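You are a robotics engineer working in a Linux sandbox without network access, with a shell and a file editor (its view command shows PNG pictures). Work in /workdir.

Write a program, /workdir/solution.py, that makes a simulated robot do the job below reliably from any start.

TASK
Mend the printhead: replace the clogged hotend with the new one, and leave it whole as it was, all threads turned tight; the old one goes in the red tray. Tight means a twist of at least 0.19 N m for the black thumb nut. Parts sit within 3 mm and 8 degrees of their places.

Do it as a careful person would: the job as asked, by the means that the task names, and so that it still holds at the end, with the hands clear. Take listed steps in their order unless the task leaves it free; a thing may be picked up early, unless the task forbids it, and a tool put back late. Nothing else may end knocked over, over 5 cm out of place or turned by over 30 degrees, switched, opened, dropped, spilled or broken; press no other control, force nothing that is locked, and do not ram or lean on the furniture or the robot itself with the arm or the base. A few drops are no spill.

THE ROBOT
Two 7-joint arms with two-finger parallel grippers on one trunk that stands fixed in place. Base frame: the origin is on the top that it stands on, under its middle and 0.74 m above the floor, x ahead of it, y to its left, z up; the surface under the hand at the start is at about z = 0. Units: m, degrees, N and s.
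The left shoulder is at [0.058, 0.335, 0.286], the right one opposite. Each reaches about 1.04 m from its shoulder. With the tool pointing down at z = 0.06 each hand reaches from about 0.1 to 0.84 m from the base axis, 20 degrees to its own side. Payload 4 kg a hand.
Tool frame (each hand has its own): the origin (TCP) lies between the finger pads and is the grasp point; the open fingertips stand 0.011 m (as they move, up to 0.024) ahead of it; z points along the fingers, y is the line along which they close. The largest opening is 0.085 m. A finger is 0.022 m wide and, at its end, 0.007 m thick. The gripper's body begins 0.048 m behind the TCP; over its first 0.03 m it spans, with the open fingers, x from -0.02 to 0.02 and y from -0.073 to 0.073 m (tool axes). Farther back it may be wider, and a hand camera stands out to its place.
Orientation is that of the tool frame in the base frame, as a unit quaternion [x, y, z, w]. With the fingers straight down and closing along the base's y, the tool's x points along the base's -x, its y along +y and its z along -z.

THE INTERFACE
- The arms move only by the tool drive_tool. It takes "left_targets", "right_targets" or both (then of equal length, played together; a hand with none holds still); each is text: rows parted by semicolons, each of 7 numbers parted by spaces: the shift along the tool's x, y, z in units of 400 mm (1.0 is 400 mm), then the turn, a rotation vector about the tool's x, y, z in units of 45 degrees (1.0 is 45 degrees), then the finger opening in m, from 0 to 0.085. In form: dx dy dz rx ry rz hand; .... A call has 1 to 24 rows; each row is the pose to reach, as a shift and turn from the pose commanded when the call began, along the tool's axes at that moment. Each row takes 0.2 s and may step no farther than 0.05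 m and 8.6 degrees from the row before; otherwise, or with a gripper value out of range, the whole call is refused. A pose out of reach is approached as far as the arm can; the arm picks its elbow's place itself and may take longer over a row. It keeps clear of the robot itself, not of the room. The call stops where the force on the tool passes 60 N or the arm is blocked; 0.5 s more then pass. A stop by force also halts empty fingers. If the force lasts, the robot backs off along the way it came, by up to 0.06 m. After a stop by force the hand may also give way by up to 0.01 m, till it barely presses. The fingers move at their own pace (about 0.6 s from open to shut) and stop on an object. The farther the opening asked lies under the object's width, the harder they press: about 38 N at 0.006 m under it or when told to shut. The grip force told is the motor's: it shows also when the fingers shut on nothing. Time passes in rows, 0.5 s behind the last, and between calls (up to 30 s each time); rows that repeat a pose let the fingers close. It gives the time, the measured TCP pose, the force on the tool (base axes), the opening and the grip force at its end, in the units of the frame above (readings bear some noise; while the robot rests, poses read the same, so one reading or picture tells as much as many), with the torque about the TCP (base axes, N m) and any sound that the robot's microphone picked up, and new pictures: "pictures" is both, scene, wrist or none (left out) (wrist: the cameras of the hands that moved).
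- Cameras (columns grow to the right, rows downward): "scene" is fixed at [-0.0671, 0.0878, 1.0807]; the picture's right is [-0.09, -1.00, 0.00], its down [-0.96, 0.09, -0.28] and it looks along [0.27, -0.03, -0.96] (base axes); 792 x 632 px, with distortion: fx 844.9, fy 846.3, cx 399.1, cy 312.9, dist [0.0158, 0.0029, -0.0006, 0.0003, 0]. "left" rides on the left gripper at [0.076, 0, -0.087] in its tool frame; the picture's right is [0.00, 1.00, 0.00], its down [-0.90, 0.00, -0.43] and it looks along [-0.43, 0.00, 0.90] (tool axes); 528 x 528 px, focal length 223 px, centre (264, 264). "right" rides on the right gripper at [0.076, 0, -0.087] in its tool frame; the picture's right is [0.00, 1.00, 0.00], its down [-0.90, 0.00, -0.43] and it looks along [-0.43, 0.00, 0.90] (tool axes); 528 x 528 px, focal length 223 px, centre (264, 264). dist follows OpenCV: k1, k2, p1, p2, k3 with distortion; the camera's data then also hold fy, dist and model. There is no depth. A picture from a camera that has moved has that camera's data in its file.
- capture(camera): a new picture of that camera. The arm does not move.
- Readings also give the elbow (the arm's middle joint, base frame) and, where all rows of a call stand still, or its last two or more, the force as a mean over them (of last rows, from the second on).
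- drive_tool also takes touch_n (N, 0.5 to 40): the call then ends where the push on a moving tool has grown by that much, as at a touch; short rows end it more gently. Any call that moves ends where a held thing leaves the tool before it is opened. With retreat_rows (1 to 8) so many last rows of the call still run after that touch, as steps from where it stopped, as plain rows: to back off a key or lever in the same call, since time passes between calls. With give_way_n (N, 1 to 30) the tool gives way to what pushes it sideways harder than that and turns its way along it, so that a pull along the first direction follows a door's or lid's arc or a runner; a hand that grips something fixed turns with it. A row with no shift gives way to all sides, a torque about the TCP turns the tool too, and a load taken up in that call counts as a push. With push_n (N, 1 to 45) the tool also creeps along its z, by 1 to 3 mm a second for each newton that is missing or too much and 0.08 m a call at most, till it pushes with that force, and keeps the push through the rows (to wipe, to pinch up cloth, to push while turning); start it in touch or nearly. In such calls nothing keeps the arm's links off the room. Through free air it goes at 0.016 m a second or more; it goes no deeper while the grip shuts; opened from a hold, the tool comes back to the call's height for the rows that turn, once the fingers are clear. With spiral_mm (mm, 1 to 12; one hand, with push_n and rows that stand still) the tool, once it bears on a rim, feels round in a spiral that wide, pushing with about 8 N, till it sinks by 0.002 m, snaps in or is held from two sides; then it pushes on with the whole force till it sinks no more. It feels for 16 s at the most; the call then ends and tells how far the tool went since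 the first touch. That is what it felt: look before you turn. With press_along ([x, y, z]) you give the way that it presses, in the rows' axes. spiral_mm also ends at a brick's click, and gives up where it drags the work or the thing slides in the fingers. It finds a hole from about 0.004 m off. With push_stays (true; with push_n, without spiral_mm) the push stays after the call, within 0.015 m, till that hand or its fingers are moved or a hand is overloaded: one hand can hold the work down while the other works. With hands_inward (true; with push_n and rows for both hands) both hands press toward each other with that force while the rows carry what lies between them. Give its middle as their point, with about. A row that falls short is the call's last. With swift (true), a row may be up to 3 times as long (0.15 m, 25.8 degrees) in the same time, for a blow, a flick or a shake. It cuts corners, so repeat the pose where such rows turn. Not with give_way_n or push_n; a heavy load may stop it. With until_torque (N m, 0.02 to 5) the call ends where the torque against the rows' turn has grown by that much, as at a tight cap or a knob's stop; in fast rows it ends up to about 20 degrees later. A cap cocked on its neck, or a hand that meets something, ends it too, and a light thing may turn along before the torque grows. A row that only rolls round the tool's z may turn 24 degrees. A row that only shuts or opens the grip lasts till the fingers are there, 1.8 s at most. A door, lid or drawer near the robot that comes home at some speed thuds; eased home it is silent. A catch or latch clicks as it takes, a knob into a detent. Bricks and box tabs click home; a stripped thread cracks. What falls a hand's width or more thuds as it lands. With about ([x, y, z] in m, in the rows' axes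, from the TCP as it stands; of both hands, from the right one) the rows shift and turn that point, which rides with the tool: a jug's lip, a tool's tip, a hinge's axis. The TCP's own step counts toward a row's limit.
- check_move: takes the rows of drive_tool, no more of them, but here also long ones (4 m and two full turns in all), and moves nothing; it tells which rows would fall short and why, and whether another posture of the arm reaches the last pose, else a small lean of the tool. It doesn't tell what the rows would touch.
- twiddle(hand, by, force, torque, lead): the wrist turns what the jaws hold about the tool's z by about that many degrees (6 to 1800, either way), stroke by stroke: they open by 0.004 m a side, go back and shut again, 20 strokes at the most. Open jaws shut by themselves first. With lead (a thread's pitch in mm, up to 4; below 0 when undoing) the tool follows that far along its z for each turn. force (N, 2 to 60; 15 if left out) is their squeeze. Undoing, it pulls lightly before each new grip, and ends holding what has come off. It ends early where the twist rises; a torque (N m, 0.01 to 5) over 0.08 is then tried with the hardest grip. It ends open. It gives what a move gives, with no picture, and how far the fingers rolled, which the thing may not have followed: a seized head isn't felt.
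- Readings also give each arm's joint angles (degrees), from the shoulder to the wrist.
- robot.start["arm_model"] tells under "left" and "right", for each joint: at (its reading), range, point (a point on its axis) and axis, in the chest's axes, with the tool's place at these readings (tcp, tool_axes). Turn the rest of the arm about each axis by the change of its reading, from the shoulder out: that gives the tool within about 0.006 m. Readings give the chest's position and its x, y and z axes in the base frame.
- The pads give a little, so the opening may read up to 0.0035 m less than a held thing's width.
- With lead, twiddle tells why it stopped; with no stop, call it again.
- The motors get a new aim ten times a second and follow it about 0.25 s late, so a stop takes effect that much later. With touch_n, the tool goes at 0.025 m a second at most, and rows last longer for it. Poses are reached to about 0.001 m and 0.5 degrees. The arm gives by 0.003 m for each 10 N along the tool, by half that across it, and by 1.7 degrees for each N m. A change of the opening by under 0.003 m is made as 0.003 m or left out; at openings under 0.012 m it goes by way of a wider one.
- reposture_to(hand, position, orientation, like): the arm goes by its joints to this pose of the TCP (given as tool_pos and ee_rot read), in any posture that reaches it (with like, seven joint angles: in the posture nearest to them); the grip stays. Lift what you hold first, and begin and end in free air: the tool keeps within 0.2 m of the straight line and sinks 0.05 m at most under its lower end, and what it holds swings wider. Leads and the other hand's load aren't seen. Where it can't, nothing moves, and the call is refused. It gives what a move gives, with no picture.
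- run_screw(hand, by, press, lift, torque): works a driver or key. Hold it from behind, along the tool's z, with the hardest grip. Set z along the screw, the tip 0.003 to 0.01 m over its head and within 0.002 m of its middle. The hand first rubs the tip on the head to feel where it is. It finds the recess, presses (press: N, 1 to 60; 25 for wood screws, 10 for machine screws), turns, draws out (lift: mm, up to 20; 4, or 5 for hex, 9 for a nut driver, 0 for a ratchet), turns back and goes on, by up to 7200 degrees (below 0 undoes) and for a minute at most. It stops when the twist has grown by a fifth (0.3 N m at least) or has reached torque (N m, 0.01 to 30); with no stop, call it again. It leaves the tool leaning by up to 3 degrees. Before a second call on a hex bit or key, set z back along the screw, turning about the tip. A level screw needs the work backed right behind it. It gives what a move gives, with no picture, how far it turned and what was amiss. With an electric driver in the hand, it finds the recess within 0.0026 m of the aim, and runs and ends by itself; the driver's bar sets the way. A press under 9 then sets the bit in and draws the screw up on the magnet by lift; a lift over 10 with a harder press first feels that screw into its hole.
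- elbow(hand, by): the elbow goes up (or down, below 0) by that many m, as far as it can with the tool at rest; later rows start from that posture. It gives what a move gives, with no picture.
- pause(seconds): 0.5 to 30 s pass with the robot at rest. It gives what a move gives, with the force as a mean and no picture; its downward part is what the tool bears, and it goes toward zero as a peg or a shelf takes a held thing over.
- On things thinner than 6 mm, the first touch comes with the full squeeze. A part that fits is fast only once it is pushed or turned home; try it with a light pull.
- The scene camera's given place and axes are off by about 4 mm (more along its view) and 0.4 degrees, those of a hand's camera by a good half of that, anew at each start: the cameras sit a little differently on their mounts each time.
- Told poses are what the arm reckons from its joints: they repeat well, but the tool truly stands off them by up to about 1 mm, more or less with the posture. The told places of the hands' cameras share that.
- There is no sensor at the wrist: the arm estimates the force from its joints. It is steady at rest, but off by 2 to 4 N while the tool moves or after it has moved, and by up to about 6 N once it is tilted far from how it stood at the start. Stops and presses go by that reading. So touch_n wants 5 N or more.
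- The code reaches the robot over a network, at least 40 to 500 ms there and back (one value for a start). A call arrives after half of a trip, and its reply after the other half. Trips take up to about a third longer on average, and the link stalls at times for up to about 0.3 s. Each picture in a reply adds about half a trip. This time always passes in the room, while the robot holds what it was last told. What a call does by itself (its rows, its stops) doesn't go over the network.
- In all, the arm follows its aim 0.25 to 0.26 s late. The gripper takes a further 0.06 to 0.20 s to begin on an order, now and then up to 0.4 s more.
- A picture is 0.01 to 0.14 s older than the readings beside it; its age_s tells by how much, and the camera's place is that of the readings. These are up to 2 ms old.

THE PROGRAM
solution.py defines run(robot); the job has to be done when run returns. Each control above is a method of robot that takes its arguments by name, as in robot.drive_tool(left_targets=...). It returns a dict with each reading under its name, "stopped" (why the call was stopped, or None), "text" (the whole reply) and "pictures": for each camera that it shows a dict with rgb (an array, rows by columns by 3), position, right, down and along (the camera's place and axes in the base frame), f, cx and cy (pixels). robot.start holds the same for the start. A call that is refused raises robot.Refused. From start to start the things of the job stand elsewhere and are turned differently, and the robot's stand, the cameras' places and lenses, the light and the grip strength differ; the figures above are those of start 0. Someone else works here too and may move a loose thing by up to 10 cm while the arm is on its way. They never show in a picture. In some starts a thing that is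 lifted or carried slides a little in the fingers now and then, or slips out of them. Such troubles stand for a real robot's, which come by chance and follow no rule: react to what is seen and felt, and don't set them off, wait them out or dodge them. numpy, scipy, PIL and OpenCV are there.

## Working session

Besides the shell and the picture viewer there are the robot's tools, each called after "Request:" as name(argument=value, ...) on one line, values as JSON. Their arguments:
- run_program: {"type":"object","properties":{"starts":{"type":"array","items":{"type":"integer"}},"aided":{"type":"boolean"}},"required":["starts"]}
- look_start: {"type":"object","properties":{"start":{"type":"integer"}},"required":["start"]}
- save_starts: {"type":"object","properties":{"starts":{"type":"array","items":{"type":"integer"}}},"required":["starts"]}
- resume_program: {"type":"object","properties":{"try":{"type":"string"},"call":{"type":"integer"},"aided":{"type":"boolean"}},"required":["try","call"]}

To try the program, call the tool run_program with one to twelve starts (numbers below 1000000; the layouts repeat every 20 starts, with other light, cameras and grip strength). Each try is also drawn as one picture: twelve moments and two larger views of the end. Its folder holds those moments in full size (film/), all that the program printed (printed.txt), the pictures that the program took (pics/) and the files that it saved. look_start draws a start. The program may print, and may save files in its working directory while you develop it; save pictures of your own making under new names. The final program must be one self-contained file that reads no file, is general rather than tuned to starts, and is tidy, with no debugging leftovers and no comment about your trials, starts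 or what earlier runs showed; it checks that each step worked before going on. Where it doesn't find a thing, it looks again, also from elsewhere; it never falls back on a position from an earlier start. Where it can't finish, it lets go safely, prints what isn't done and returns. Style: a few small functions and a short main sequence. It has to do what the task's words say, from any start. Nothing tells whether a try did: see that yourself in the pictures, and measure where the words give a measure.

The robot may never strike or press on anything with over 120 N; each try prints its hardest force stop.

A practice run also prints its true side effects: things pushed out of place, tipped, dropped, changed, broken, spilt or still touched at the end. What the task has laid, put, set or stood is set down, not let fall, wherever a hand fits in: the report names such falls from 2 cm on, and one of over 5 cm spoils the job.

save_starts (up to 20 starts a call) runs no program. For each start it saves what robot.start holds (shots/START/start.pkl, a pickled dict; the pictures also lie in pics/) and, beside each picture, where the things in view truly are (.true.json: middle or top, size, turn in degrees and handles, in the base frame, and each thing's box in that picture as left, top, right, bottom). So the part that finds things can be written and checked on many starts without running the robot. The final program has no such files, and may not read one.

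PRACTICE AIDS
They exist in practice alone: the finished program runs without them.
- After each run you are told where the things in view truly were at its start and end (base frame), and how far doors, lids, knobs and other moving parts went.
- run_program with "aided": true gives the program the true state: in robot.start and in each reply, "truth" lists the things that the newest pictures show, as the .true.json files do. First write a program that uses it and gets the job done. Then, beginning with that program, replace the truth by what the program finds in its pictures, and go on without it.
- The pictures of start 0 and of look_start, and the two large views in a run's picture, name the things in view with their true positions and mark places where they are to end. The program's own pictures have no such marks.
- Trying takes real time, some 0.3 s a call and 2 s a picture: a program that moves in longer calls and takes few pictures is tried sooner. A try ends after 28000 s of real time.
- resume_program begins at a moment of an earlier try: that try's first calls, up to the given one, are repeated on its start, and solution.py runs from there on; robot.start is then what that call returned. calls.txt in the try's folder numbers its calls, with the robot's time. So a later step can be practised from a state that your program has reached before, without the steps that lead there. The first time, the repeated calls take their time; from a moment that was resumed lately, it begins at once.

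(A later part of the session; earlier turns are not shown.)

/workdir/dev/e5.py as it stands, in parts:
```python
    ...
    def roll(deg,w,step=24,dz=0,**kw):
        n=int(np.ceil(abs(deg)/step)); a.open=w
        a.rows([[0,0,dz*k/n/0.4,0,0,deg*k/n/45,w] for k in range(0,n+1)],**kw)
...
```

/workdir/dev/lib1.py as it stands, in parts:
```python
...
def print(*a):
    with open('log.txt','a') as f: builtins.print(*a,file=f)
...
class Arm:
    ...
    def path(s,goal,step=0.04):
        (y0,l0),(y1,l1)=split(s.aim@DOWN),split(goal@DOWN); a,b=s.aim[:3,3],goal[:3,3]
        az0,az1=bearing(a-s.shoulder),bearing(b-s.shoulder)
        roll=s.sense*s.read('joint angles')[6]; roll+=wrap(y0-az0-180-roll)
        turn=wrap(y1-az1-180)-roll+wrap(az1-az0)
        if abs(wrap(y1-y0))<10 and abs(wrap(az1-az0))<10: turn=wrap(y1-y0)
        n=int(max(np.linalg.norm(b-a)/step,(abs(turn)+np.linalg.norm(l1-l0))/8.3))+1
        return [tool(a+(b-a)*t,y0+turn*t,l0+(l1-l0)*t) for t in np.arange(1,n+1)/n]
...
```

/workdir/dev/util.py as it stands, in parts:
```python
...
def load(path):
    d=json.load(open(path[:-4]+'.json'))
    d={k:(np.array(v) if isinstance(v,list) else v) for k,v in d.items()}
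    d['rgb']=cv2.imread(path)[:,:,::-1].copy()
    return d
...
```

```bash
cd /workdir; for d in $(ls -d runs/* | tail -8); do echo == $d; grep -E "stop|CHECK|^grip" $d/log.txt | cut -c1-400; grep inhand $d/log.txt | awk '{$1="";$3="";printf "%s;",$0}'; echo; done
```

```text
== runs/007_start1
CHECK {'stopped': None, 'text': 'every row is in reach', 'every row is in reach': ''}
   stop l t 26.6 p [0.3388, -0.0451, 0.0301] err [-0.2 -0.1  4.1] yaw 124.1 [0.1 0.1] F [0.9, 0.8, 1.4] w 0.0396 0.2 j [ 64  43  17 102 -19  37  20] ["stopped in row 8 (left hand): the force on the tool changed by as much as was asked; the commanded pose now lies on the row's line, as far along as the tool got"]
at l t 26.6 p [0.3388, -0.0451, 0.0301] err [0. 0. 0.] yaw 124.1 [0.1 0.1] F [0.9, 0.8, 1.4] w 0.0396 0.2 j [ 64  43  17 102 -19  37  20] ["stopped in row 8 (left hand): the force on the tool changed by as much as was asked; the commanded pose now lies on the row's line, as far along as the tool got"]
grip l t 28.4 p [0.3398, -0.045, 0.0315] err [1.  0.1 1.4] yaw 124.1 [-0.   0.2] F [0.8, 1.2, 4.8] w 0.022 44.7 j [ 64  43  17 102 -19  37  20] []
   stop l t 51.7 p [0.3399, -0.0452, 0.0318] err [ 0.9 -0.2  9.8] yaw 123.9 [-0.2 -0. ] F [-0.4, 0.5, 0.0] w 0.0216 44.5 j [ 64  43  16 102 -18  37  19] ["stopped in row 8 (left hand): the force on the tool changed by as much as was asked; the commanded pose now lies on the row's line, as far along as the tool got"]
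 30.5  [-0.1 0.4 20.8] 1 0.022 44.6; 33.2  [ 0. 0.5 20.2] 0 0.022 44.9; 36.3  [-0.2 0.2 19.9] 1 0.022 44.7; 39.8  [ 0.7 0.4 20.6] 0 0.022 45.0; 42.5  [ 0.2 0.9 20.6] 1 0.022 45.3; 45.3  [ 0.6 0.2 19.4] 5 0.022 44.2; 48.0  [ 0.3 0.5 20. ] 5 0.0216 43.9;
== runs/007_start13
CHECK {'stopped': None, 'text': 'every row is in reach', 'every row is in reach': ''}
grip l t 34.7 p [0.4232, 0.0834, 0.0263] err [-0.8 -0.6  0.3] yaw 39.2 [0.1 0.1] F [0.4, -1.5, 0.1] w 0.022 36.1 j [170 -85  88 109  84  90  42] []
   stop l t 60.4 p [0.4239, 0.0837, 0.0283] err [-0.1 -0.3  6.3] yaw 38.9 [ 0.  -0.1] F [-0.1, -1.7, 1.4] w 0.0217 36.0 j [172 -66 109 109  72  66  48] ["stopped in row 10 (left hand): the force on the tool changed by as much as was asked; the commanded pose now lies on the row's line, as far along as the tool got"]
   stop l t 67.5 p [0.3645, 0.0428, 0.1304] err [164.5 111.8   0.4] yaw 91.9 [-0.4  0.1] F [-0.2, -0.5, 0.3] w 0.04 0.1 j [175 -59  95 109  61  76 -11] ['left hand out of reach, approached as far as the arm can: row 7 (row 7: joint 1 at its end (1 is at the shoulder); short by 0.01 m and 5.0 degrees)']
 36.4  [-1.6 -0. 14.8] 0 0.022 36.3; 39.5  [-0.7 -0.1 15.5] 1 0.0217 36.2; 43.2  [-1.1 0. 14.6] 8 0.0217 36.2; 46.3  [-1.3 -0.4 14.7] 8 0.0217 35.8; 49.7  [-1. -0.2 14.9] 8 0.0217 36.0; 52.8  [-1.1 0. 15.8] 10 0.0217 36.4; 55.9  [-1.5 0.1 16.3] 10 0.0217 36.2;
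== runs/007_start15
CHECK {'stopped': None, 'text': 'every row is in reach', 'every row is in reach': ''}
grip l t 35.1 p [0.177, -0.0347, 0.0266] err [-1.   0.3  0.6] yaw -42.9 [0.1 0.1] F [-1.0, -0.1, -0.4] w 0.022 27.2 j [ 56  40 -22 118  31  28 121] []
   stop l t 102.1 p [0.1773, -0.035, 0.0267] err [-0.7  0.   4.7] yaw -42.9 [-0.1  0. ] F [-2.0, -0.5, 1.2] w 0.0216 26.8 j [ 56  40 -23 118  31  28 121] ["stopped in row 10 (left hand): the force on the tool changed by as much as was asked; the commanded pose now lies on the row's line, as far along as the tool got"]
 36.5  [ 0.4 0.4 15.5] 1 0.022 27.4; 46.6  [ 0.4 -0.4 15.3] 2 0.022 27.0; 57.1  [ 0.7 -0.6 15. ] 2 0.022 26.9; 67.3  [ 0.4 -0.4 15.8] 2 0.0216 26.3; 77.5  [ 0.1 -0.3 15. ] 2 0.0216 26.9; 87.7  [ 0.7 -0.3 15.5] 2 0.0216 26.3; 97.9  [ 0.6 0.2 15.1] 2 0.0216 26.3;
== runs/007_start17
CHECK {'stopped': None, 'text': 'every row is in reach', 'every row is in reach': ''}
grip l t 28.5 p [0.1812, -0.2632, 0.0261] err [ 0.2 -0.2  0.1] yaw -133.9 [ 0.1 -0.2] F [1.3, -0.8, 0.9] w 0.0221 28.3 j [  94   59   32   70  -32   59 -104] []
   stop l t 65.6 p [0.1809, -0.2636, 0.026] err [-0.1 -0.6  4. ] yaw -134.1 [ 0.  -0.1] F [0.1, -0.8, -0.3] w 0.0216 28.8 j [  94   59   33   70  -33   60 -103] ["stopped in row 10 (left hand): the force on the tool changed by as much as was asked; the commanded pose now lies on the row's line, as far along as the tool got"]
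 30.0  [ 0. -0.1 14.7] 1 0.0221 28.6; 35.2  [ 0.3 0.3 15. ] 1 0.0221 28.3; 40.7  [ 0.5 1. 14.8] 1 0.0221 28.1; 45.9  [-0.6 -0.3 14.7] 1 0.0216 28.8; 51.0  [ 0.2 0.8 15. ] 1 0.0216 28.2; 56.2  [-0. 0.1 15.3] 1 0.0216 28.0; 61.3  [-0.2 0.5 15.4] 1 0.0216 28.4;
== runs/007_start19
CHECK {'stopped': None, 'text': 'every row is in reach', 'every row is in reach': ''}
grip r t 25.6 p [0.1106, -0.0002, 0.0265] err [-0.4 -0.2  0.5] yaw -116.1 [-0.1 -0.1] F [1.4, 0.5, 0.4] w 0.0219 23.1 j [ 95  35  18 128 -30  21  13] []
   stop r t 28.0 p [0.1409, 0.0493, 0.1288] err [ -89.1 -150.7    3.8] yaw -87.2 [-0.4 -0.1] F [1.3, 0.6, 1.2] w 0.014 0.1 j [ 95  25  23 113 -14  44  29] ['heard: thud', 'stopped in row 4 (right hand): the held thing left the tool; the commanded pose is now the measured one']
   stop r t 47.4 p [0.1114, 0.0008, 0.024] err [0.4 0.8 2. ] yaw -115.8 [-0.  -0.2] F [-0.1, 0.6, 0.8] w 0.014 0.1 j [ 94  35  18 128 -30  20  13] ["stopped in row 10 (right hand): the force on the tool changed by as much as was asked; the commanded pose now lies on the row's line, as far along as the tool got"]
 26.8  [ 0.4 -0.1 15.3] 2 0.0219 23.2; 28.0  [-24.6 -82.3 107.9] 116 0.014 0.1; 29.7  [ -9.1 -62.2 119. ] 72 0.014 0.0; 33.1  [ 179.7 -180.4 114.3] 72 0.014 0.1; 36.5  [-10. -63. 118.9] 72 0.014 0.0; 39.9  [ 180. -180.1 115.1] 72 0.014 0.0; 43.3  [ -9.4 -63.3 119. ] 72 0.014 0.1;
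== runs/007_start4
CHECK {'stopped': None, 'text': 'every row is in reach', 'every row is in reach': ''}
grip r t 28.2 p [0.1534, 0.1363, 0.0264] err [-0.6  0.3  0.4] yaw -64.0 [ 0.2 -0.3] F [1.0, -0.8, 1.1] w 0.022 34.6 j [ 83  44   6 101  -7  36  44] []
   stop r t 45.6 p [0.1537, 0.1367, 0.0266] err [-0.3  0.7  4.6] yaw -64.1 [ 0.2 -0.1] F [0.6, -1.7, 1.4] w 0.0217 33.7 j [ 82  44   6 101  -7  36  43] ["stopped in row 10 (right hand): the force on the tool changed by as much as was asked; the commanded pose now lies on the row's line, as far along as the tool got"]
 29.6  [ 0.6 -0.9 15.6] 1 0.022 34.1; 31.7  [ 0.2 -0.8 15.7] 1 0.022 34.5; 33.8  [ 0.2 -0.2 15.7] 1 0.022 34.3; 35.7  [ 0.6 -0.3 16.1] 1 0.022 34.4; 37.6  [-0.5 -0.5 16. ] 1 0.0217 35.0; 39.4  [ 0.5 -0.1 15.4] 1 0.0217 34.7; 41.4  [ 0. -0.7 15.3] 1 0.0217 34.1;
== runs/007_start6
CHECK {'stopped': None, 'text': 'every row is in reach', 'every row is in reach': ''}
grip r t 26.7 p [0.2272, 0.4173, 0.0304] err [ 0.1 -0.8  0.8] yaw -162.2 [11.6 -2.6] F [2.5, -1.0, -1.7] w 0.0216 44.9 j [ 86  73  34  35 -36  66 -48] []
   stop r t 61.0 p [0.227, 0.4183, 0.0328] err [-0.1  0.2  7.2] yaw -161.9 [11.8 -2.3] F [0.3, -1.6, -1.5] w 0.0216 44.7 j [ 86  73  37  35 -39  67 -47] ["stopped in row 10 (right hand): the force on the tool changed by as much as was asked; the commanded pose now lies on the row's line, as far along as the tool got"]
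 27.9  [ 0.5 0.5 19.3] 1 0.0216 44.6; 32.7  [ 2.2 -0.8 19.5] 12 0.0216 45.7; 37.7  [ 0.8 0.4 19.4] 0 0.0216 44.9; 42.5  [ 2.1 -0.1 20.1] 12 0.0216 44.6; 47.4  [ 0.2 0.6 22.3] 1 0.0216 45.3; 52.2  [ 1.5 -0.5 21.8] 12 0.0216 45.4; 57.0  [ 0.3 0.4 21.9] 1 0.0216 44.7;
== runs/007_start9
CHECK {'stopped': None, 'text': 'every row is in reach', 'every row is in reach': ''}
grip r t 22.2 p [0.3598, 0.0348, 0.0258] err [-0.2 -0.2 -0.2] yaw 82.1 [-0.  -0.2] F [-0.4, -0.9, 0.5] w 0.022 38.0 j [  76   49   41  102  -44   46 -111] []
   stop r t 25.2 p [0.3473, 0.0554, 0.1295] err [ 33.6 -49.9   3.6] yaw 136.1 [-0.1  0. ] F [-0.1, 0.0, -0.7] w 0.014 0.0 j [ 75  37  34  96 -24  55 -76] ['heard: thud', 'stopped in row 7 (right hand): the held thing left the tool; the commanded pose is now the measured one']
 23.4  [-0.1 -0.6 14.3] 1 0.022 37.9; 25.2  [ 49. 28.1 118.6] 0 0.014 0.0; 27.2  [ 32.8 -7.4 119.3] 0 0.0144 0.1; 34.2  [-125.4 -42.7 113.8] 0 0.014 0.1; 41.1  [ 33.7 -7.6 118.5] 0 0.014 0.0; 48.0  [-125.1 -42. 113.8] 0 0.0144 0.0; 54.9  [ 33. -7.7 118.7] 0 0.014 0.1;
```

```bash
cd /workdir; python3 - <<'E'
import pickle,numpy as np,cv2
for s in range(20):
    st=pickle.load(open(f'shots/{s}/start.pkl','rb'))
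    print(s,np.round(st['left_joint angles']).astype(int),np.round(st['right_joint angles']).astype(int))
rows=[]
for s in [1,6,15,17,19,9]:
    S=pickle.load(open(f'runs/007_start{s}/shots.pkl','rb'))
    ims=[cv2.resize(S[k]['pic']['rgb'][:,:,::-1][slice(*c[:2]),slice(*c[2:])],(300,250),interpolation=cv2.INTER_AREA) for k,c in ((0,(0,440,0,528)),(2,(80,330,114,414)),(5,(170,320,174,354)),(6,(200,380,156,372)),(7,(0,440,0,528)),(8,(0,440,0,528)))]
    rows.append(np.hstack(ims))
cv2.imwrite('v/a.png',np.vstack(rows))
E
grep -E "^(retract|swing|survey|cal|tray)" runs/007_start{15,6,19}/log.txt | sed 's/err.*yaw/yaw/; s/ F .* j / j /; s/runs.007_//; s/.log.txt//' | cut -c1-150
```

```text
0 [ -19   19   29   78   -9   85 -132] [ 52  27   0  59   0  94 128]
1 [  3  22 -37  85  14  77 139] [  36   31   75   86  -30   86 -141]
2 [  31    7   56  102   -6   74 -153] [ 53  24   5  71  -2  85 132]
3 [ 40  30   0  53   0  96 140] [-59  38 -96  96  37  89 140]
4 [   2    9   32   95   -5   77 -149] [ 45  18   0  76   0  85 135]
5 [  23   18   57   82  -15   88 -146] [ 48  23   0  80   0  77 132]
6 [   0   17   35   86  -10   80 -144] [ 48  21   2  74  -1  85 134]
7 [  25   17   54   82  -14   88 -152] [ 47  20   1  70   0  90 134]
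8 [   0   16   39   86  -10   81 -140] [ 42  17  -3  81   1  82 136]
9 [118 -31  74 104  30  86 131] [ 18  23 -21  79   8  80 141]
10 [ -18    2   15   92   -1   86 -147] [ 50  25   1  81   0  74 131]
11 [ -18   16   24   81   -6   85 -138] [ 49  23   1  71   0  86 132]
12 [   3   19   42   79  -13   87 -142] [ 47  20   0  69   0  90 134]
13 [134 -43  79  86  43 100 130] [  6  22 -34  82  12  80 140]
14 [  12   12   42   97   -8   74 -148] [ 42  19  -3  83   1  78 134]
15 [121 -29  75  98  28  90 132] [ 17  25 -24  80  10  77 138]
16 [  -1    7   32   95   -4   79 -147] [ 50  26   1  79   0  75 131]
17 [ 27  42 -20  51  13  88 138] [ -10   11   28   95   -5   75 -141]
18 [ 34  23   0  65   0  92 146] [  29   17   64   89  -15   84 -144]
19 [  -7    3   24   94   -1   84 -149] [ 52  27   1  74  -1  79 129]
start15:retract r t 4.4 p [0.2102, -0.231, 0.3997] yaw -0.0 [ 0.1 -0.1] j [  5 -20 -16 104  -5  95 159] []
start15:swing r t 6.3 p [0.2332, -0.3769, 0.3998] yaw -47.9 [ 0.2 -0.2] j [-12 -19   2 104   1  94 146] []
start15:survey l t 15.4 p [0.3033, 0.1201, 0.3097] yaw -44.9 [0.1 0.3] j [ 102    3   65  105   -3   74 -171] []
start15:cal l t 18.0 p [0.3033, 0.1204, 0.1296] yaw -100.7 [-0.1  0.1] j [ 76  22  46 126 -24  42 -93] []
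start15:cal l t 22.1 p [0.3036, 0.12, 0.1295] yaw 139.3 [-0.2 -0.3] j [ 52  18  15 125  -7  38   8] []
start15:cal l t 26.2 p [0.3035, 0.12, 0.1301] yaw 19.1 [-0.1 -0. ] j [ 28  18 -15 124   8  38 112] []
start15:tray l t 113.4 p [0.0634, -0.134, 0.13] yaw -149.5 [ 0.1 -0.1] j [112  35  35  99 -24  54 -98] []
start6:retract l t 3.7 p [0.2215, 0.409, 0.3998] yaw -0.0 [ 0.1 -0.2] j [   5  -21   18  105    6   95 -168] []
start6:swing l t 6.2 p [0.0101, 0.5031, 0.3995] yaw 80.1 [-0.1 -0.2] j [ -79  -20   16  104    5   95 -166] []
start6:survey r t 8.8 p [0.2447, 0.1561, 0.3105] yaw -0.2 [ 0.2 -0.1] j [ 67  30  -4  66   2  84 109] []
start6:cal r t 11.5 p [0.2795, 0.2502, 0.131] yaw 9.3 [0.1 0.1] j [ 68  51  -3  60   2  69 119] []
start6:cal r t 15.3 p [0.2791, 0.2499, 0.1305] yaw -110.7 [0.  0.2] j [ 80  52  24  61 -20  71  12] []
start6:cal r t 18.9 p [0.28, 0.25, 0.13] yaw 129.3 [0.3 0. ] j [ 89  57  49  62 -40  77 -97] []
start6:tray r t 69.0 p [0.2888, -0.1015, 0.13] yaw -15.1 [ 0.2 -0. ] j [ 45  18   1 124  -1  38 121] []
start19:retract l t 3.5 p [0.2172, 0.4176, 0.3997] yaw 0.1 [ 0.3 -0.3] j [  -6  -20   14  105    5   95 -161] []
start19:swing l t 5.3 p [0.1001, 0.505, 0.3995] yaw 48.3 [ 0.2 -0.2] j [ -47  -21   17  105    6   95 -164] []
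start19:survey r t 6.9 p [0.2187, 0.1655, 0.3103] yaw -0.2 [-0.2  0. ] j [ 71  30  -2  66   1  84 107] []
start19:cal r t 8.7 p [0.2297, 0.2004, 0.13] yaw 12.1 [-0.4  0.1] j [ 70  43  -5  77   4  61 117] []
start19:cal r t 12.5 p [0.2294, 0.2001, 0.1302] yaw -107.7 [0.  0.2] j [ 86  44  26  78 -20  62  15] []
start19:cal r t 16.3 p [0.2298, 0.1996, 0.1299] yaw 132.2 [-0.2 -0.2] j [100  52  55  79 -42  71 -90] []
start19:tray r t 54.3 p [0.238, -0.1002, 0.1294] yaw -7.5 [ 0.2 -0. ] j [ 60  14   9 130  -4  36 125] []
```

View /workdir/v/a.png

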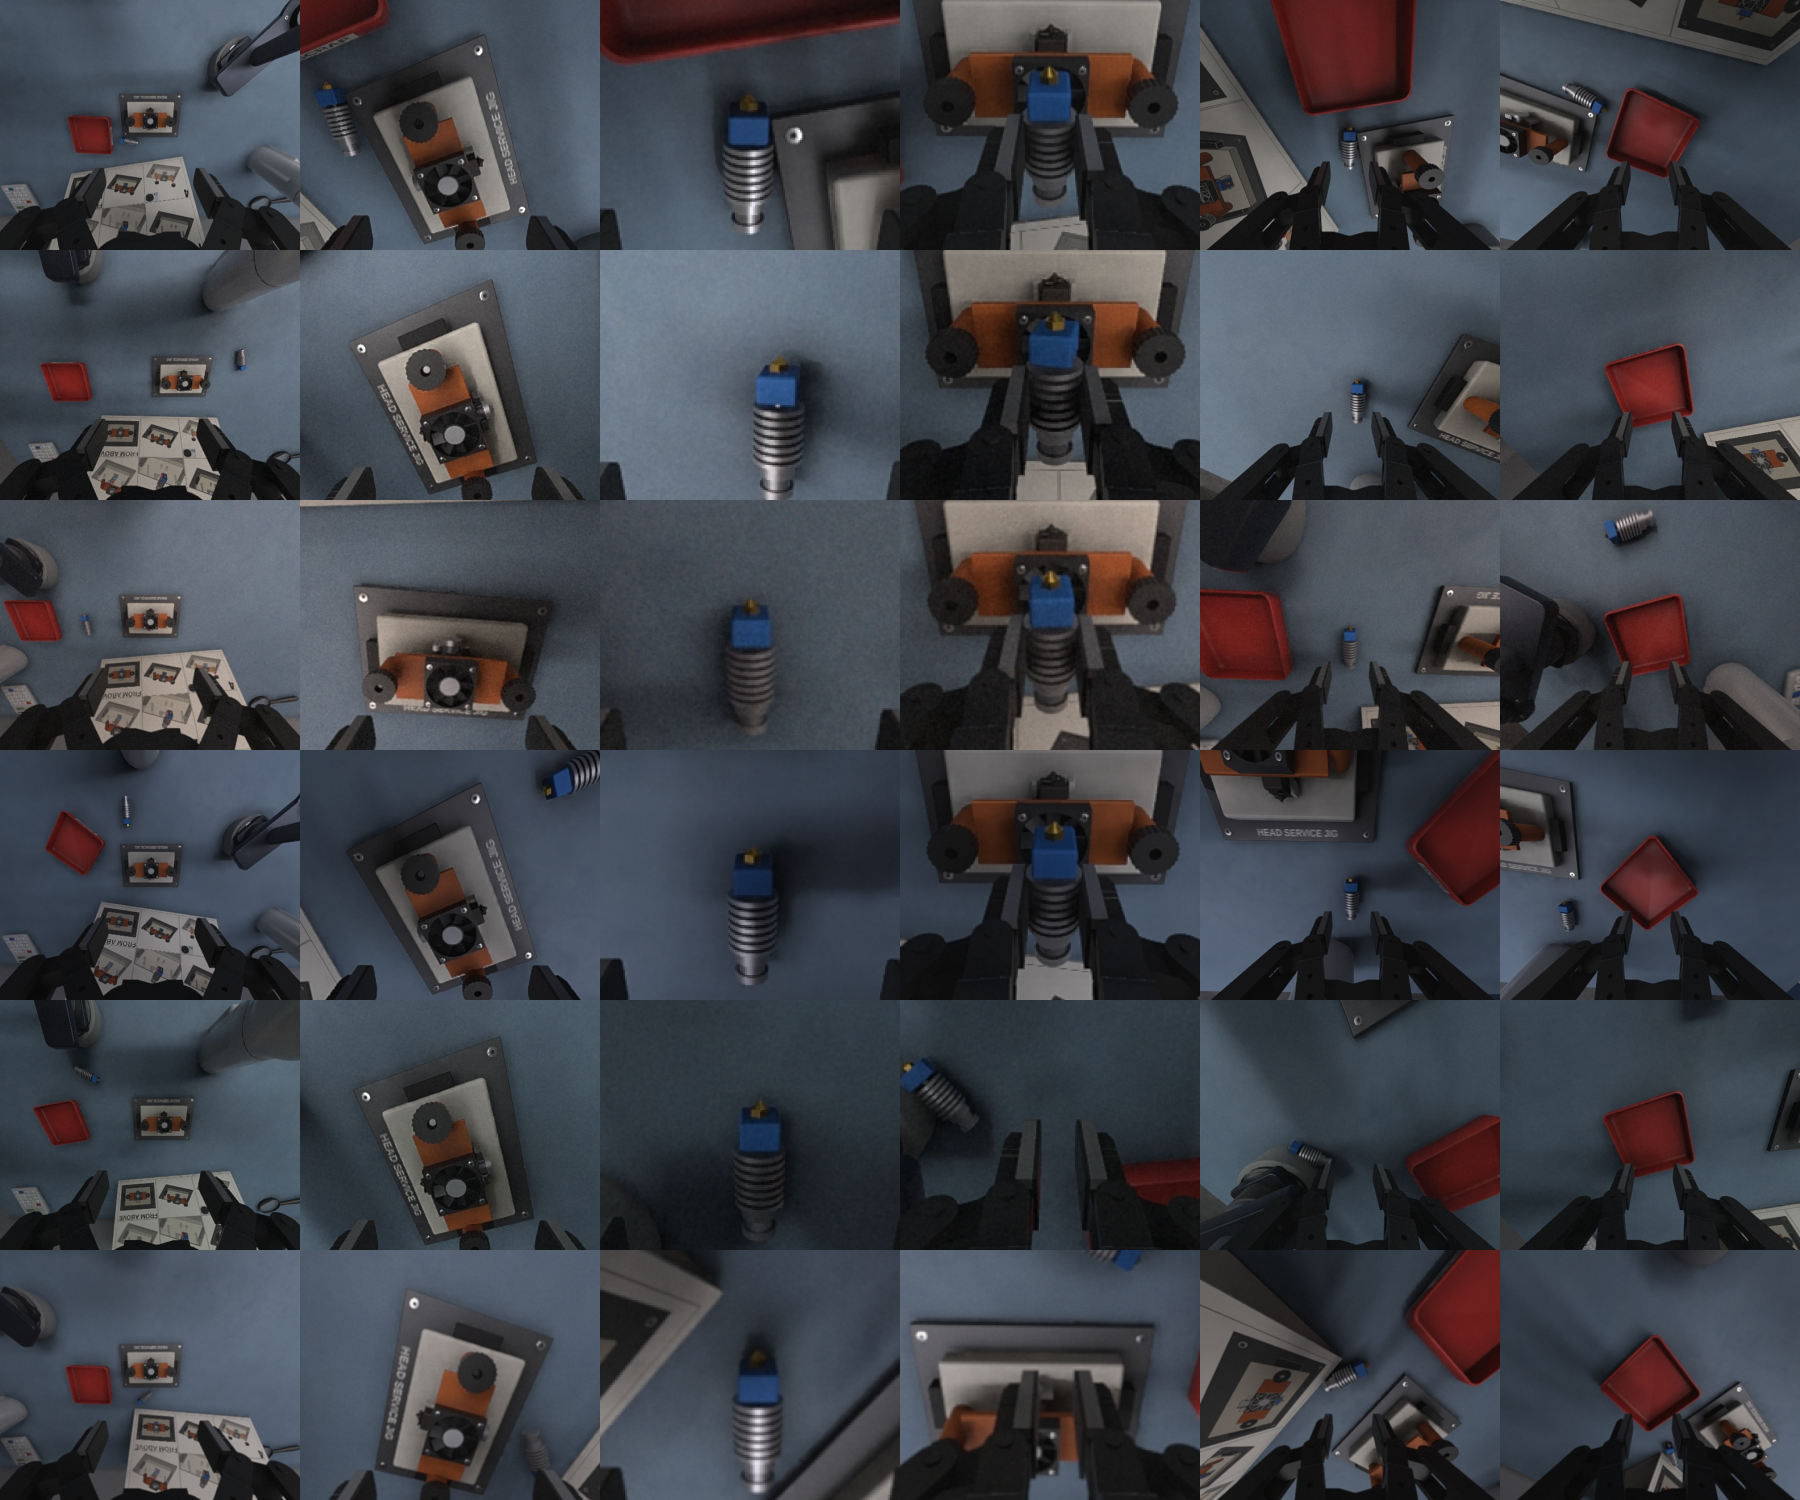

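```bash
cd /workdir; cat > dev/geo.py <<'E'
import numpy as np, cv2, json, pickle
from scipy.spatial import ConvexHull
from scipy.spatial.transform import Rotation
from scipy.optimize import least_squares
inv=np.linalg.inv
def frame(at=(0,0,0), turn=(0,0,0)):
    pose=np.eye(4); pose[:3,:3]=Rotation.from_rotvec(turn,degrees=True).as_matrix(); pose[:3,3]=at
    return pose
def rotvec(pose): return Rotation.from_matrix(pose[:3,:3]).as_rotvec(degrees=True)
def moved(pose,p): return np.asarray(p)@pose[:3,:3].T+pose[:3,3]
def box(x,y,z): return np.array([(a,b,c) for a in x for b in y for c in z],float)
def disc(d,z,x=0,y=0):
    a=np.arange(20)*np.pi/10; r=d/2*1.008
    return np.array([(x+r*np.cos(t),y+r*np.sin(t),h) for h in z for t in a])
def shaft(d,y): return disc(d,y)[:,[0,2,1]]
def pm(a): return (-a,a)
class Shape:
    def __init__(s,*solids,spacing=2.5):
        planes,edges=[],[]
        for i,(colour,corners) in enumerate(solids):
            h=ConvexHull(corners/1000); planes.append(np.unique(h.equations.round(7),axis=0))
            for f,k in np.ndindex(h.neighbors.shape):
                o=h.neighbors[f,k]; n1,n2=h.equations[[f,o],:3]
                if f<o and n1@n2<0.9999:
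                    a,b=h.points[np.delete(h.simplices[f],k)]; L=np.linalg.norm(b-a); n=round(L*1000/spacing+0.3)
                    edges+=[[*(a+(b-a)*(j+.5)/n),*(b-a)/L,*n1,*n2,i] for j in range(n)]
        s.planes=np.vstack(planes); s.first=np.cumsum([0]+[len(p) for p in planes[:-1]])
        s.colours=np.array([c for c,_ in solids]+['']); s.edges=np.array(edges)
    def cast(s,eye,rays):
        slope=rays@s.planes[:,:3].T+1e-12; t=-(s.planes[:,:3]@eye+s.planes[:,3])/slope
        a=np.maximum.reduceat(np.where(slope<0,t,0),s.first,axis=1); b=np.minimum.reduceat(np.where(slope>0,t,np.inf),s.first,axis=1)
        d=np.where(a<b,a,np.inf); return np.where(np.isfinite(d.min(1)),d.argmin(1),-1),d.min(1)
class View:
    def __init__(s,p,tool=None):
        s.rgb=p['rgb']; s.f=np.array([p['f'],p.get('fy',p['f'])]); s.c=np.array([p['cx'],p['cy']])-0.5
        s.pose=frame(p['position']); s.pose[:3,:3]=Rotation.from_matrix(np.array([p['right'],p['down'],p['along']]).T).as_matrix()
        s.told=s.pose.copy(); s.tool=tool
        s.img=cv2.GaussianBlur(s.rgb.astype('f4'),(0,0),0.7)
    def project(s,X,pose=None):
        c=moved(inv(s.pose if pose is None else pose),X); return c[...,:2]/c[...,2:]*s.f+s.c
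    def rays(s,uv): return np.c_[(uv-s.c)/s.f,np.ones(len(uv))]@s.pose[:3,:3].T
def outline(v,shape,pose):
    eye=moved(inv(pose),v.pose[:3,3]); e=shape.edges; d=eye-e[:,:3]
    e=e[(d*e[:,6:9]).sum(1)*(d*e[:,9:12]).sum(1)<0]
    uv=v.project(moved(pose,e[:,:3])); t=v.project(moved(pose,e[:,:3]+1e-4*e[:,3:6]))-uv
    n=t[:,::-1]*[1,-1]/np.linalg.norm(t,axis=1)[:,None]
    a,b=[shape.cast(eye,v.rays(uv+k*n)@pose[:3,:3])[0] for k in (1,-1)]
    ok=((a==e[:,12])|(b==e[:,12]))&(shape.colours[a]!=shape.colours[b])&(uv>4).all(1)&(uv<np.array(v.rgb.shape[1::-1])-5).all(1)
    n[a==e[:,12]]*=-1
    return e[ok],uv[ok],n[ok]
def match(v,uv,n,reach):
    s=np.arange(-reach-1,reach+1.01,0.25); t=n[:,::-1]*[1,-1]
    pr=0
    for k in (-1,0,1):
        q=((uv+k*t)[:,None]+s[:,None]*n[:,None]).astype('f4'); pr=pr+cv2.remap(v.img,q[...,0],q[...,1],cv2.INTER_CUBIC)/3
    g=np.linalg.norm(pr[:,8:]-pr[:,:-8],axis=2); s=s[4:-4]
    pk=(g>=np.roll(g,1,1))&(g>=np.roll(g,-1,1)); pk[:,[0,-1]]=False
    rel=g/(pr[:,4:-4].mean(2)+15)
    k=(pk*np.minimum(rel,0.5)*np.exp(-0.5*(s/reach)**2*2)).argmax(1); i=np.arange(len(k))
    return s[k],(rel*pk)[i,k]
def draw(v,items,crop,k=4):
    im=(255*(v.rgb[:,:,::-1]/255.)**0.65).astype('uint8')[crop[1]:crop[3],crop[0]:crop[2]]
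    im=cv2.resize(im,None,fx=k,fy=k,interpolation=cv2.INTER_CUBIC)
    for sh,p in items:
        for q in outline(v,sh,p)[1]: cv2.circle(im,tuple(np.round((q-crop[:2]+0.5)*k-0.5).astype(int)),1,(0,255,0),-1)
    return im
def jig(g):
    w,l,c=g['bx'],g['by'],g['ch']
    return Shape(('grey',box(pm(g['px']),pm(g['py']),(0,g['pz']))),
      ('white',np.vstack([box(pm(w),pm(l),(g['bz'],g['top']-c)),box(pm(w-c),pm(l-c),(g['top'],))])),
      *[('dark',box((s*66,s*g['cx']),pm(g['cy']),(6,g['cz']))) for s in (-1,1)],spacing=4)
def cover(g):
    return Shape(('orange',box(pm(g['ox']),pm(g['oy']),(g['oz0'],g['oz1']))),('dark',box(pm(g['f']),pm(g['f']),(g['oz1'],g['fz']))),
      ('metal',disc(g['hub'],(g['fz'],g['hz']))),*[('orange',disc(g['post'],(-20,g['postz']),s*52)) for s in (-1,1)])
def hotend(g):
    return Shape(('blue',box(pm(g['hx']),(g['h0'],g['h1']),pm(g['hh']))),('metal',shaft(g['fd'],(g['f0'],g['f1']))),('metal',shaft(g['nd'],(g['f1'],g['n1']))),('brass',np.vstack([shaft(7,(g['h0'],-28.5)),[0,-32,0]])))
def nut(g): return Shape(('dark',disc(g['nut'],pm(7))),('black',disc(g['hole'],(7,7.1))))
G=dict(px=92,py=66,pz=6,bx=66,by=44,ch=1,bz=6.5,top=26,cx=78,cy=20,cz=22,ox=45,oy=20,oz0=6,oz1=10,f=20,fz=19.5,hz=20,hub=16,post=18,postz=16,hx=8,h0=-27,h1=-15,hh=8,fd=22,f0=-13,f1=14,nd=18,n1=32,nut=24.6,hole=6.4)
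def loadv(path):
    d=json.load(open(path[:-4]+'.json')); d['rgb']=cv2.imread(path)[:,:,::-1].copy(); return View(d)
E
cat > dev/g1.py <<'E'
from geo import *
R='runs/00%d_start0/pics/%03d_right.png'
obs=[('jig',R%(4,k)) for k in (102,104,106,108)]+[('jig',R%(2,k)) for k in (2,4,7)]+[('jig',R%(3,66)),('cover',R%(3,66)),('cover2',R%(4,79)),('cover2',R%(4,81))]+[('hot',R%(4,k)) for k in (116,120,122)]+[('hot',R%(2,4)),('hot',R%(2,11)),('nut',R%(3,63)),('nut',R%(4,116))]+[(n,R%(5,k)) for k in (178,180) for n in ('hot2','jig')]
V=[loadv(p) for _,p in obs]
P0={'jig':frame((.23,.2,0),(0,0,-90)),'cover':frame((.23,.2,.046),(0,0,-90)),'cover2':frame((.366,-.081,.02),(0,0,-90)),'hot':frame((.254,.028,.011),(0,0,58)),'nut':frame((.168,-.031,.007)),'hot2':frame((.229,.2,.037),(0,0,-90))}
mk={'jig':jig,'cover':cover,'cover2':cover,'hot':hotend,'hot2':hotend,'nut':nut}
names=list(P0); keys=[k for k in G if k not in('top',)]
from scipy.spatial import cKDTree
x=np.zeros(6+3*len(names)+1); g=dict(G)
def poses(x): return {n:frame((x[6+3*i]/1e3,x[7+3*i]/1e3,x[-1]/1e3))@P0[n]@frame(turn=(0,0,x[8+3*i])) for i,n in enumerate(names)}
for reach in (4,3,2,2,1.5,1.5):
    for v in V: v.pose=v.told@frame(x[:3]/1e3,x[3:6])
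    S={n:mk[n](g) for n in names}; P=poses(x); A=[];b=[]
    dS={k:{f:f({**g,k:g[k]+0.01}) for f in set(mk.values())} for k in keys}
    for (n,_),v in zip(obs,V):
        e,uv,nn=outline(v,S[n],P[n]); off,st=match(v,uv,nn,reach); w=(st>0.1)/np.sqrt(1+(off/0.7)**2)
        J=[]
        for i in range(len(x)):
            y=x.copy(); y[i]+=0.01; J.append(((v.project(moved(poses(y)[n],e[:,:3]),v.told@frame(y[:3]/1e3,y[3:6]))-uv)*nn).sum(1)/0.01)
        for k in keys:
            E=dS[k][mk[n]].edges; d,j=cKDTree(E[:,:3]).query(e[:,:3]); J.append((d<5e-5)*((v.project(moved(P[n],E[j,:3]))-uv)*nn).sum(1)/0.01)
        A.append(np.array(J).T*w[:,None]); b.append(off*w)
    A=np.vstack(A);b=np.concatenate(b); pr=np.r_[[1]*3,[6]*3,[0.5]*(len(x)-7),3,[0.5]*len(keys)]; cur=np.r_[x,[g[k]-G[k] for k in keys]]
    d=np.linalg.lstsq(np.vstack([A,np.diag(pr)]),np.r_[b,-pr*cur],rcond=None)[0]
    x+=d[:len(x)]
    for k,q in zip(keys,d[len(x):]): g[k]+=q
    print(reach,np.sqrt((b**2).mean()))
print(x[:6].round(2),{n:x[6+3*i:9+3*i].round(2) for i,n in enumerate(names)},x[-1]); print({k:round(float(v),1) for k,v in g.items()})
ims=[draw(V[i],[(S[obs[i][0]],P[obs[i][0]])],c,k) for i,c,k in ((2,(134,110,394,370),2),(8,(199,170,329,300),4),(11,(212,205,316,309),5),(12,(212,225,316,329),5),(16,(232,235,297,300),8),(18,(212,225,316,329),5))]
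cv2.imwrite('v/a.png',np.vstack([np.hstack(ims[:3]),np.hstack(ims[3:])]))
E
time PYTHONPATH=dev python3 dev/g1.py
```

```text
Traceback (most recent call last):
  File "/workdir/dev/g1.py", line 1, in <module>
    from geo import *
  File "/workdir/dev/geo.py", line 1, in <module>
    import numpy as np, cv2, json, pickle
ModuleNotFoundError: No module named 'cv2'

real	0m0.097s
user	0m0.127s
sys	0m0.019s
```

View /workdir/v/a.png

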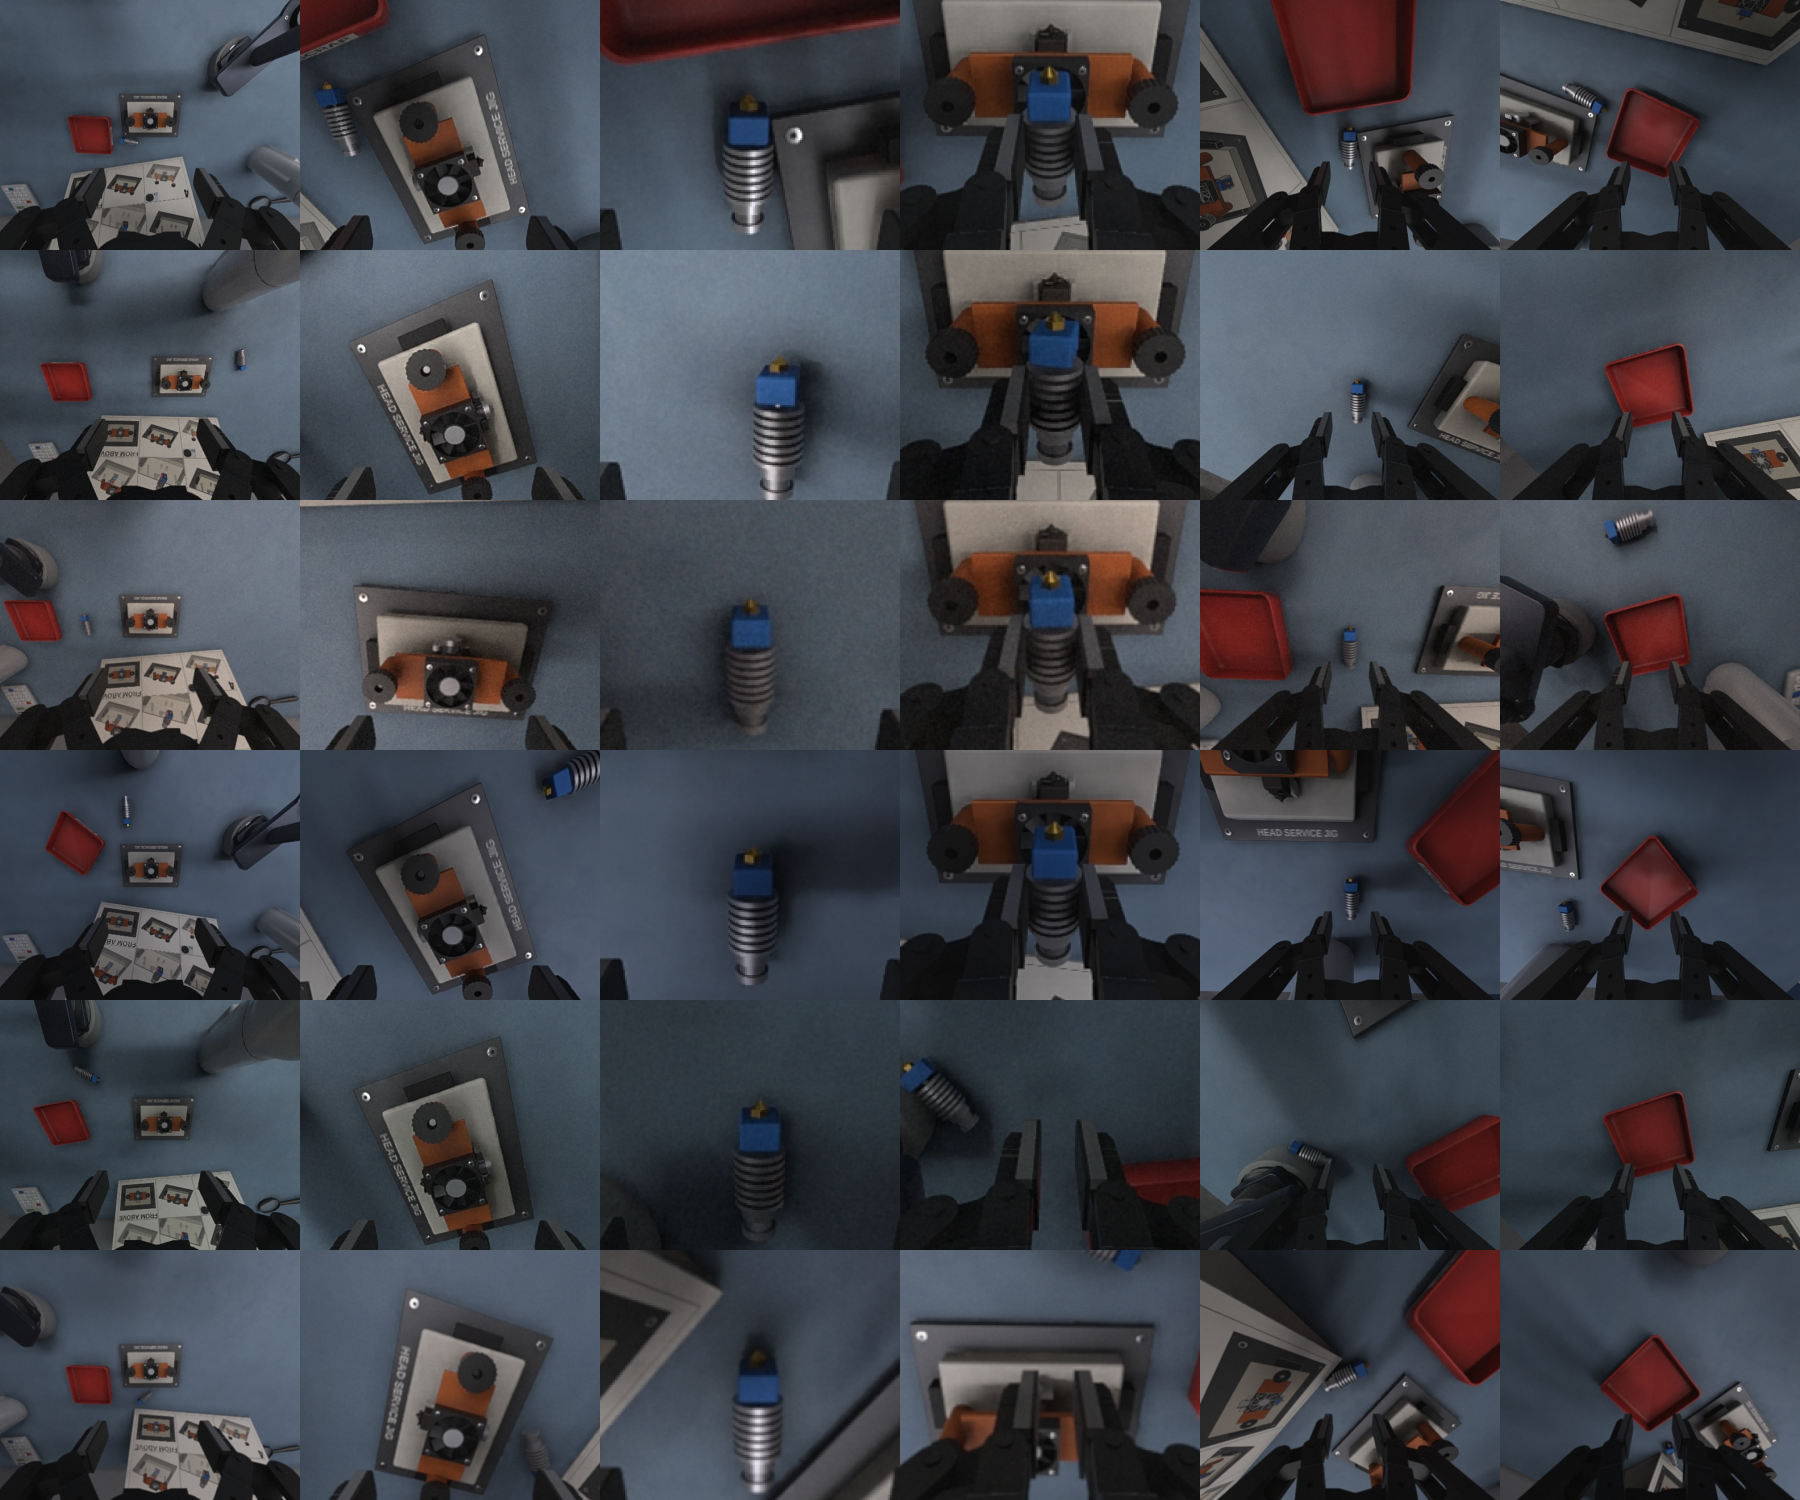

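```bash
cd /workdir; rm v/a.png; time python3 dev/g1.py
```

```text
4 0.5141802744773151
3 0.40336350051712366
2 0.35304715880153414
2 0.3432228097572021
1.5 0.31801468814393125
1.5 0.308519745727654
[-0.61 -0.3   1.34  0.16  0.06 -0.03] {'jig': array([-0.79, -0.81,  0.07]), 'cover': array([-1.05, -0.94, -0.16]), 'cover2': array([-1.08, -0.6 , -0.27]), 'hot': array([ 0.32, -0.84,  0.93]), 'nut': array([-0.17, -0.43, -0.54]), 'hot2': array([-0.21, -0.76, -0.18])} 0.07094914020376335
{'px': 90.3, 'py': 65.2, 'pz': 8.0, 'bx': 64.7, 'by': 42.7, 'ch': -0.8, 'bz': 4.3, 'top': 26.0, 'cx': 78.0, 'cy': 19.7, 'cz': 22.6, 'ox': 44.2, 'oy': 19.7, 'oz0': 7.4, 'oz1': 9.6, 'f': 19.9, 'fz': 21.0, 'hz': 20.0, 'hub': 16.0, 'post': 17.2, 'postz': 17.7, 'hx': 8.3, 'h0': -27.0, 'h1': -13.9, 'hh': 7.9, 'fd': 20.7, 'f0': -12.0, 'f1': 13.8, 'nd': 15.8, 'n1': 32.5, 'nut': 24.4, 'hole': 6.3}
real	0m8.442s
user	0m9.065s
sys	0m0.128s
```

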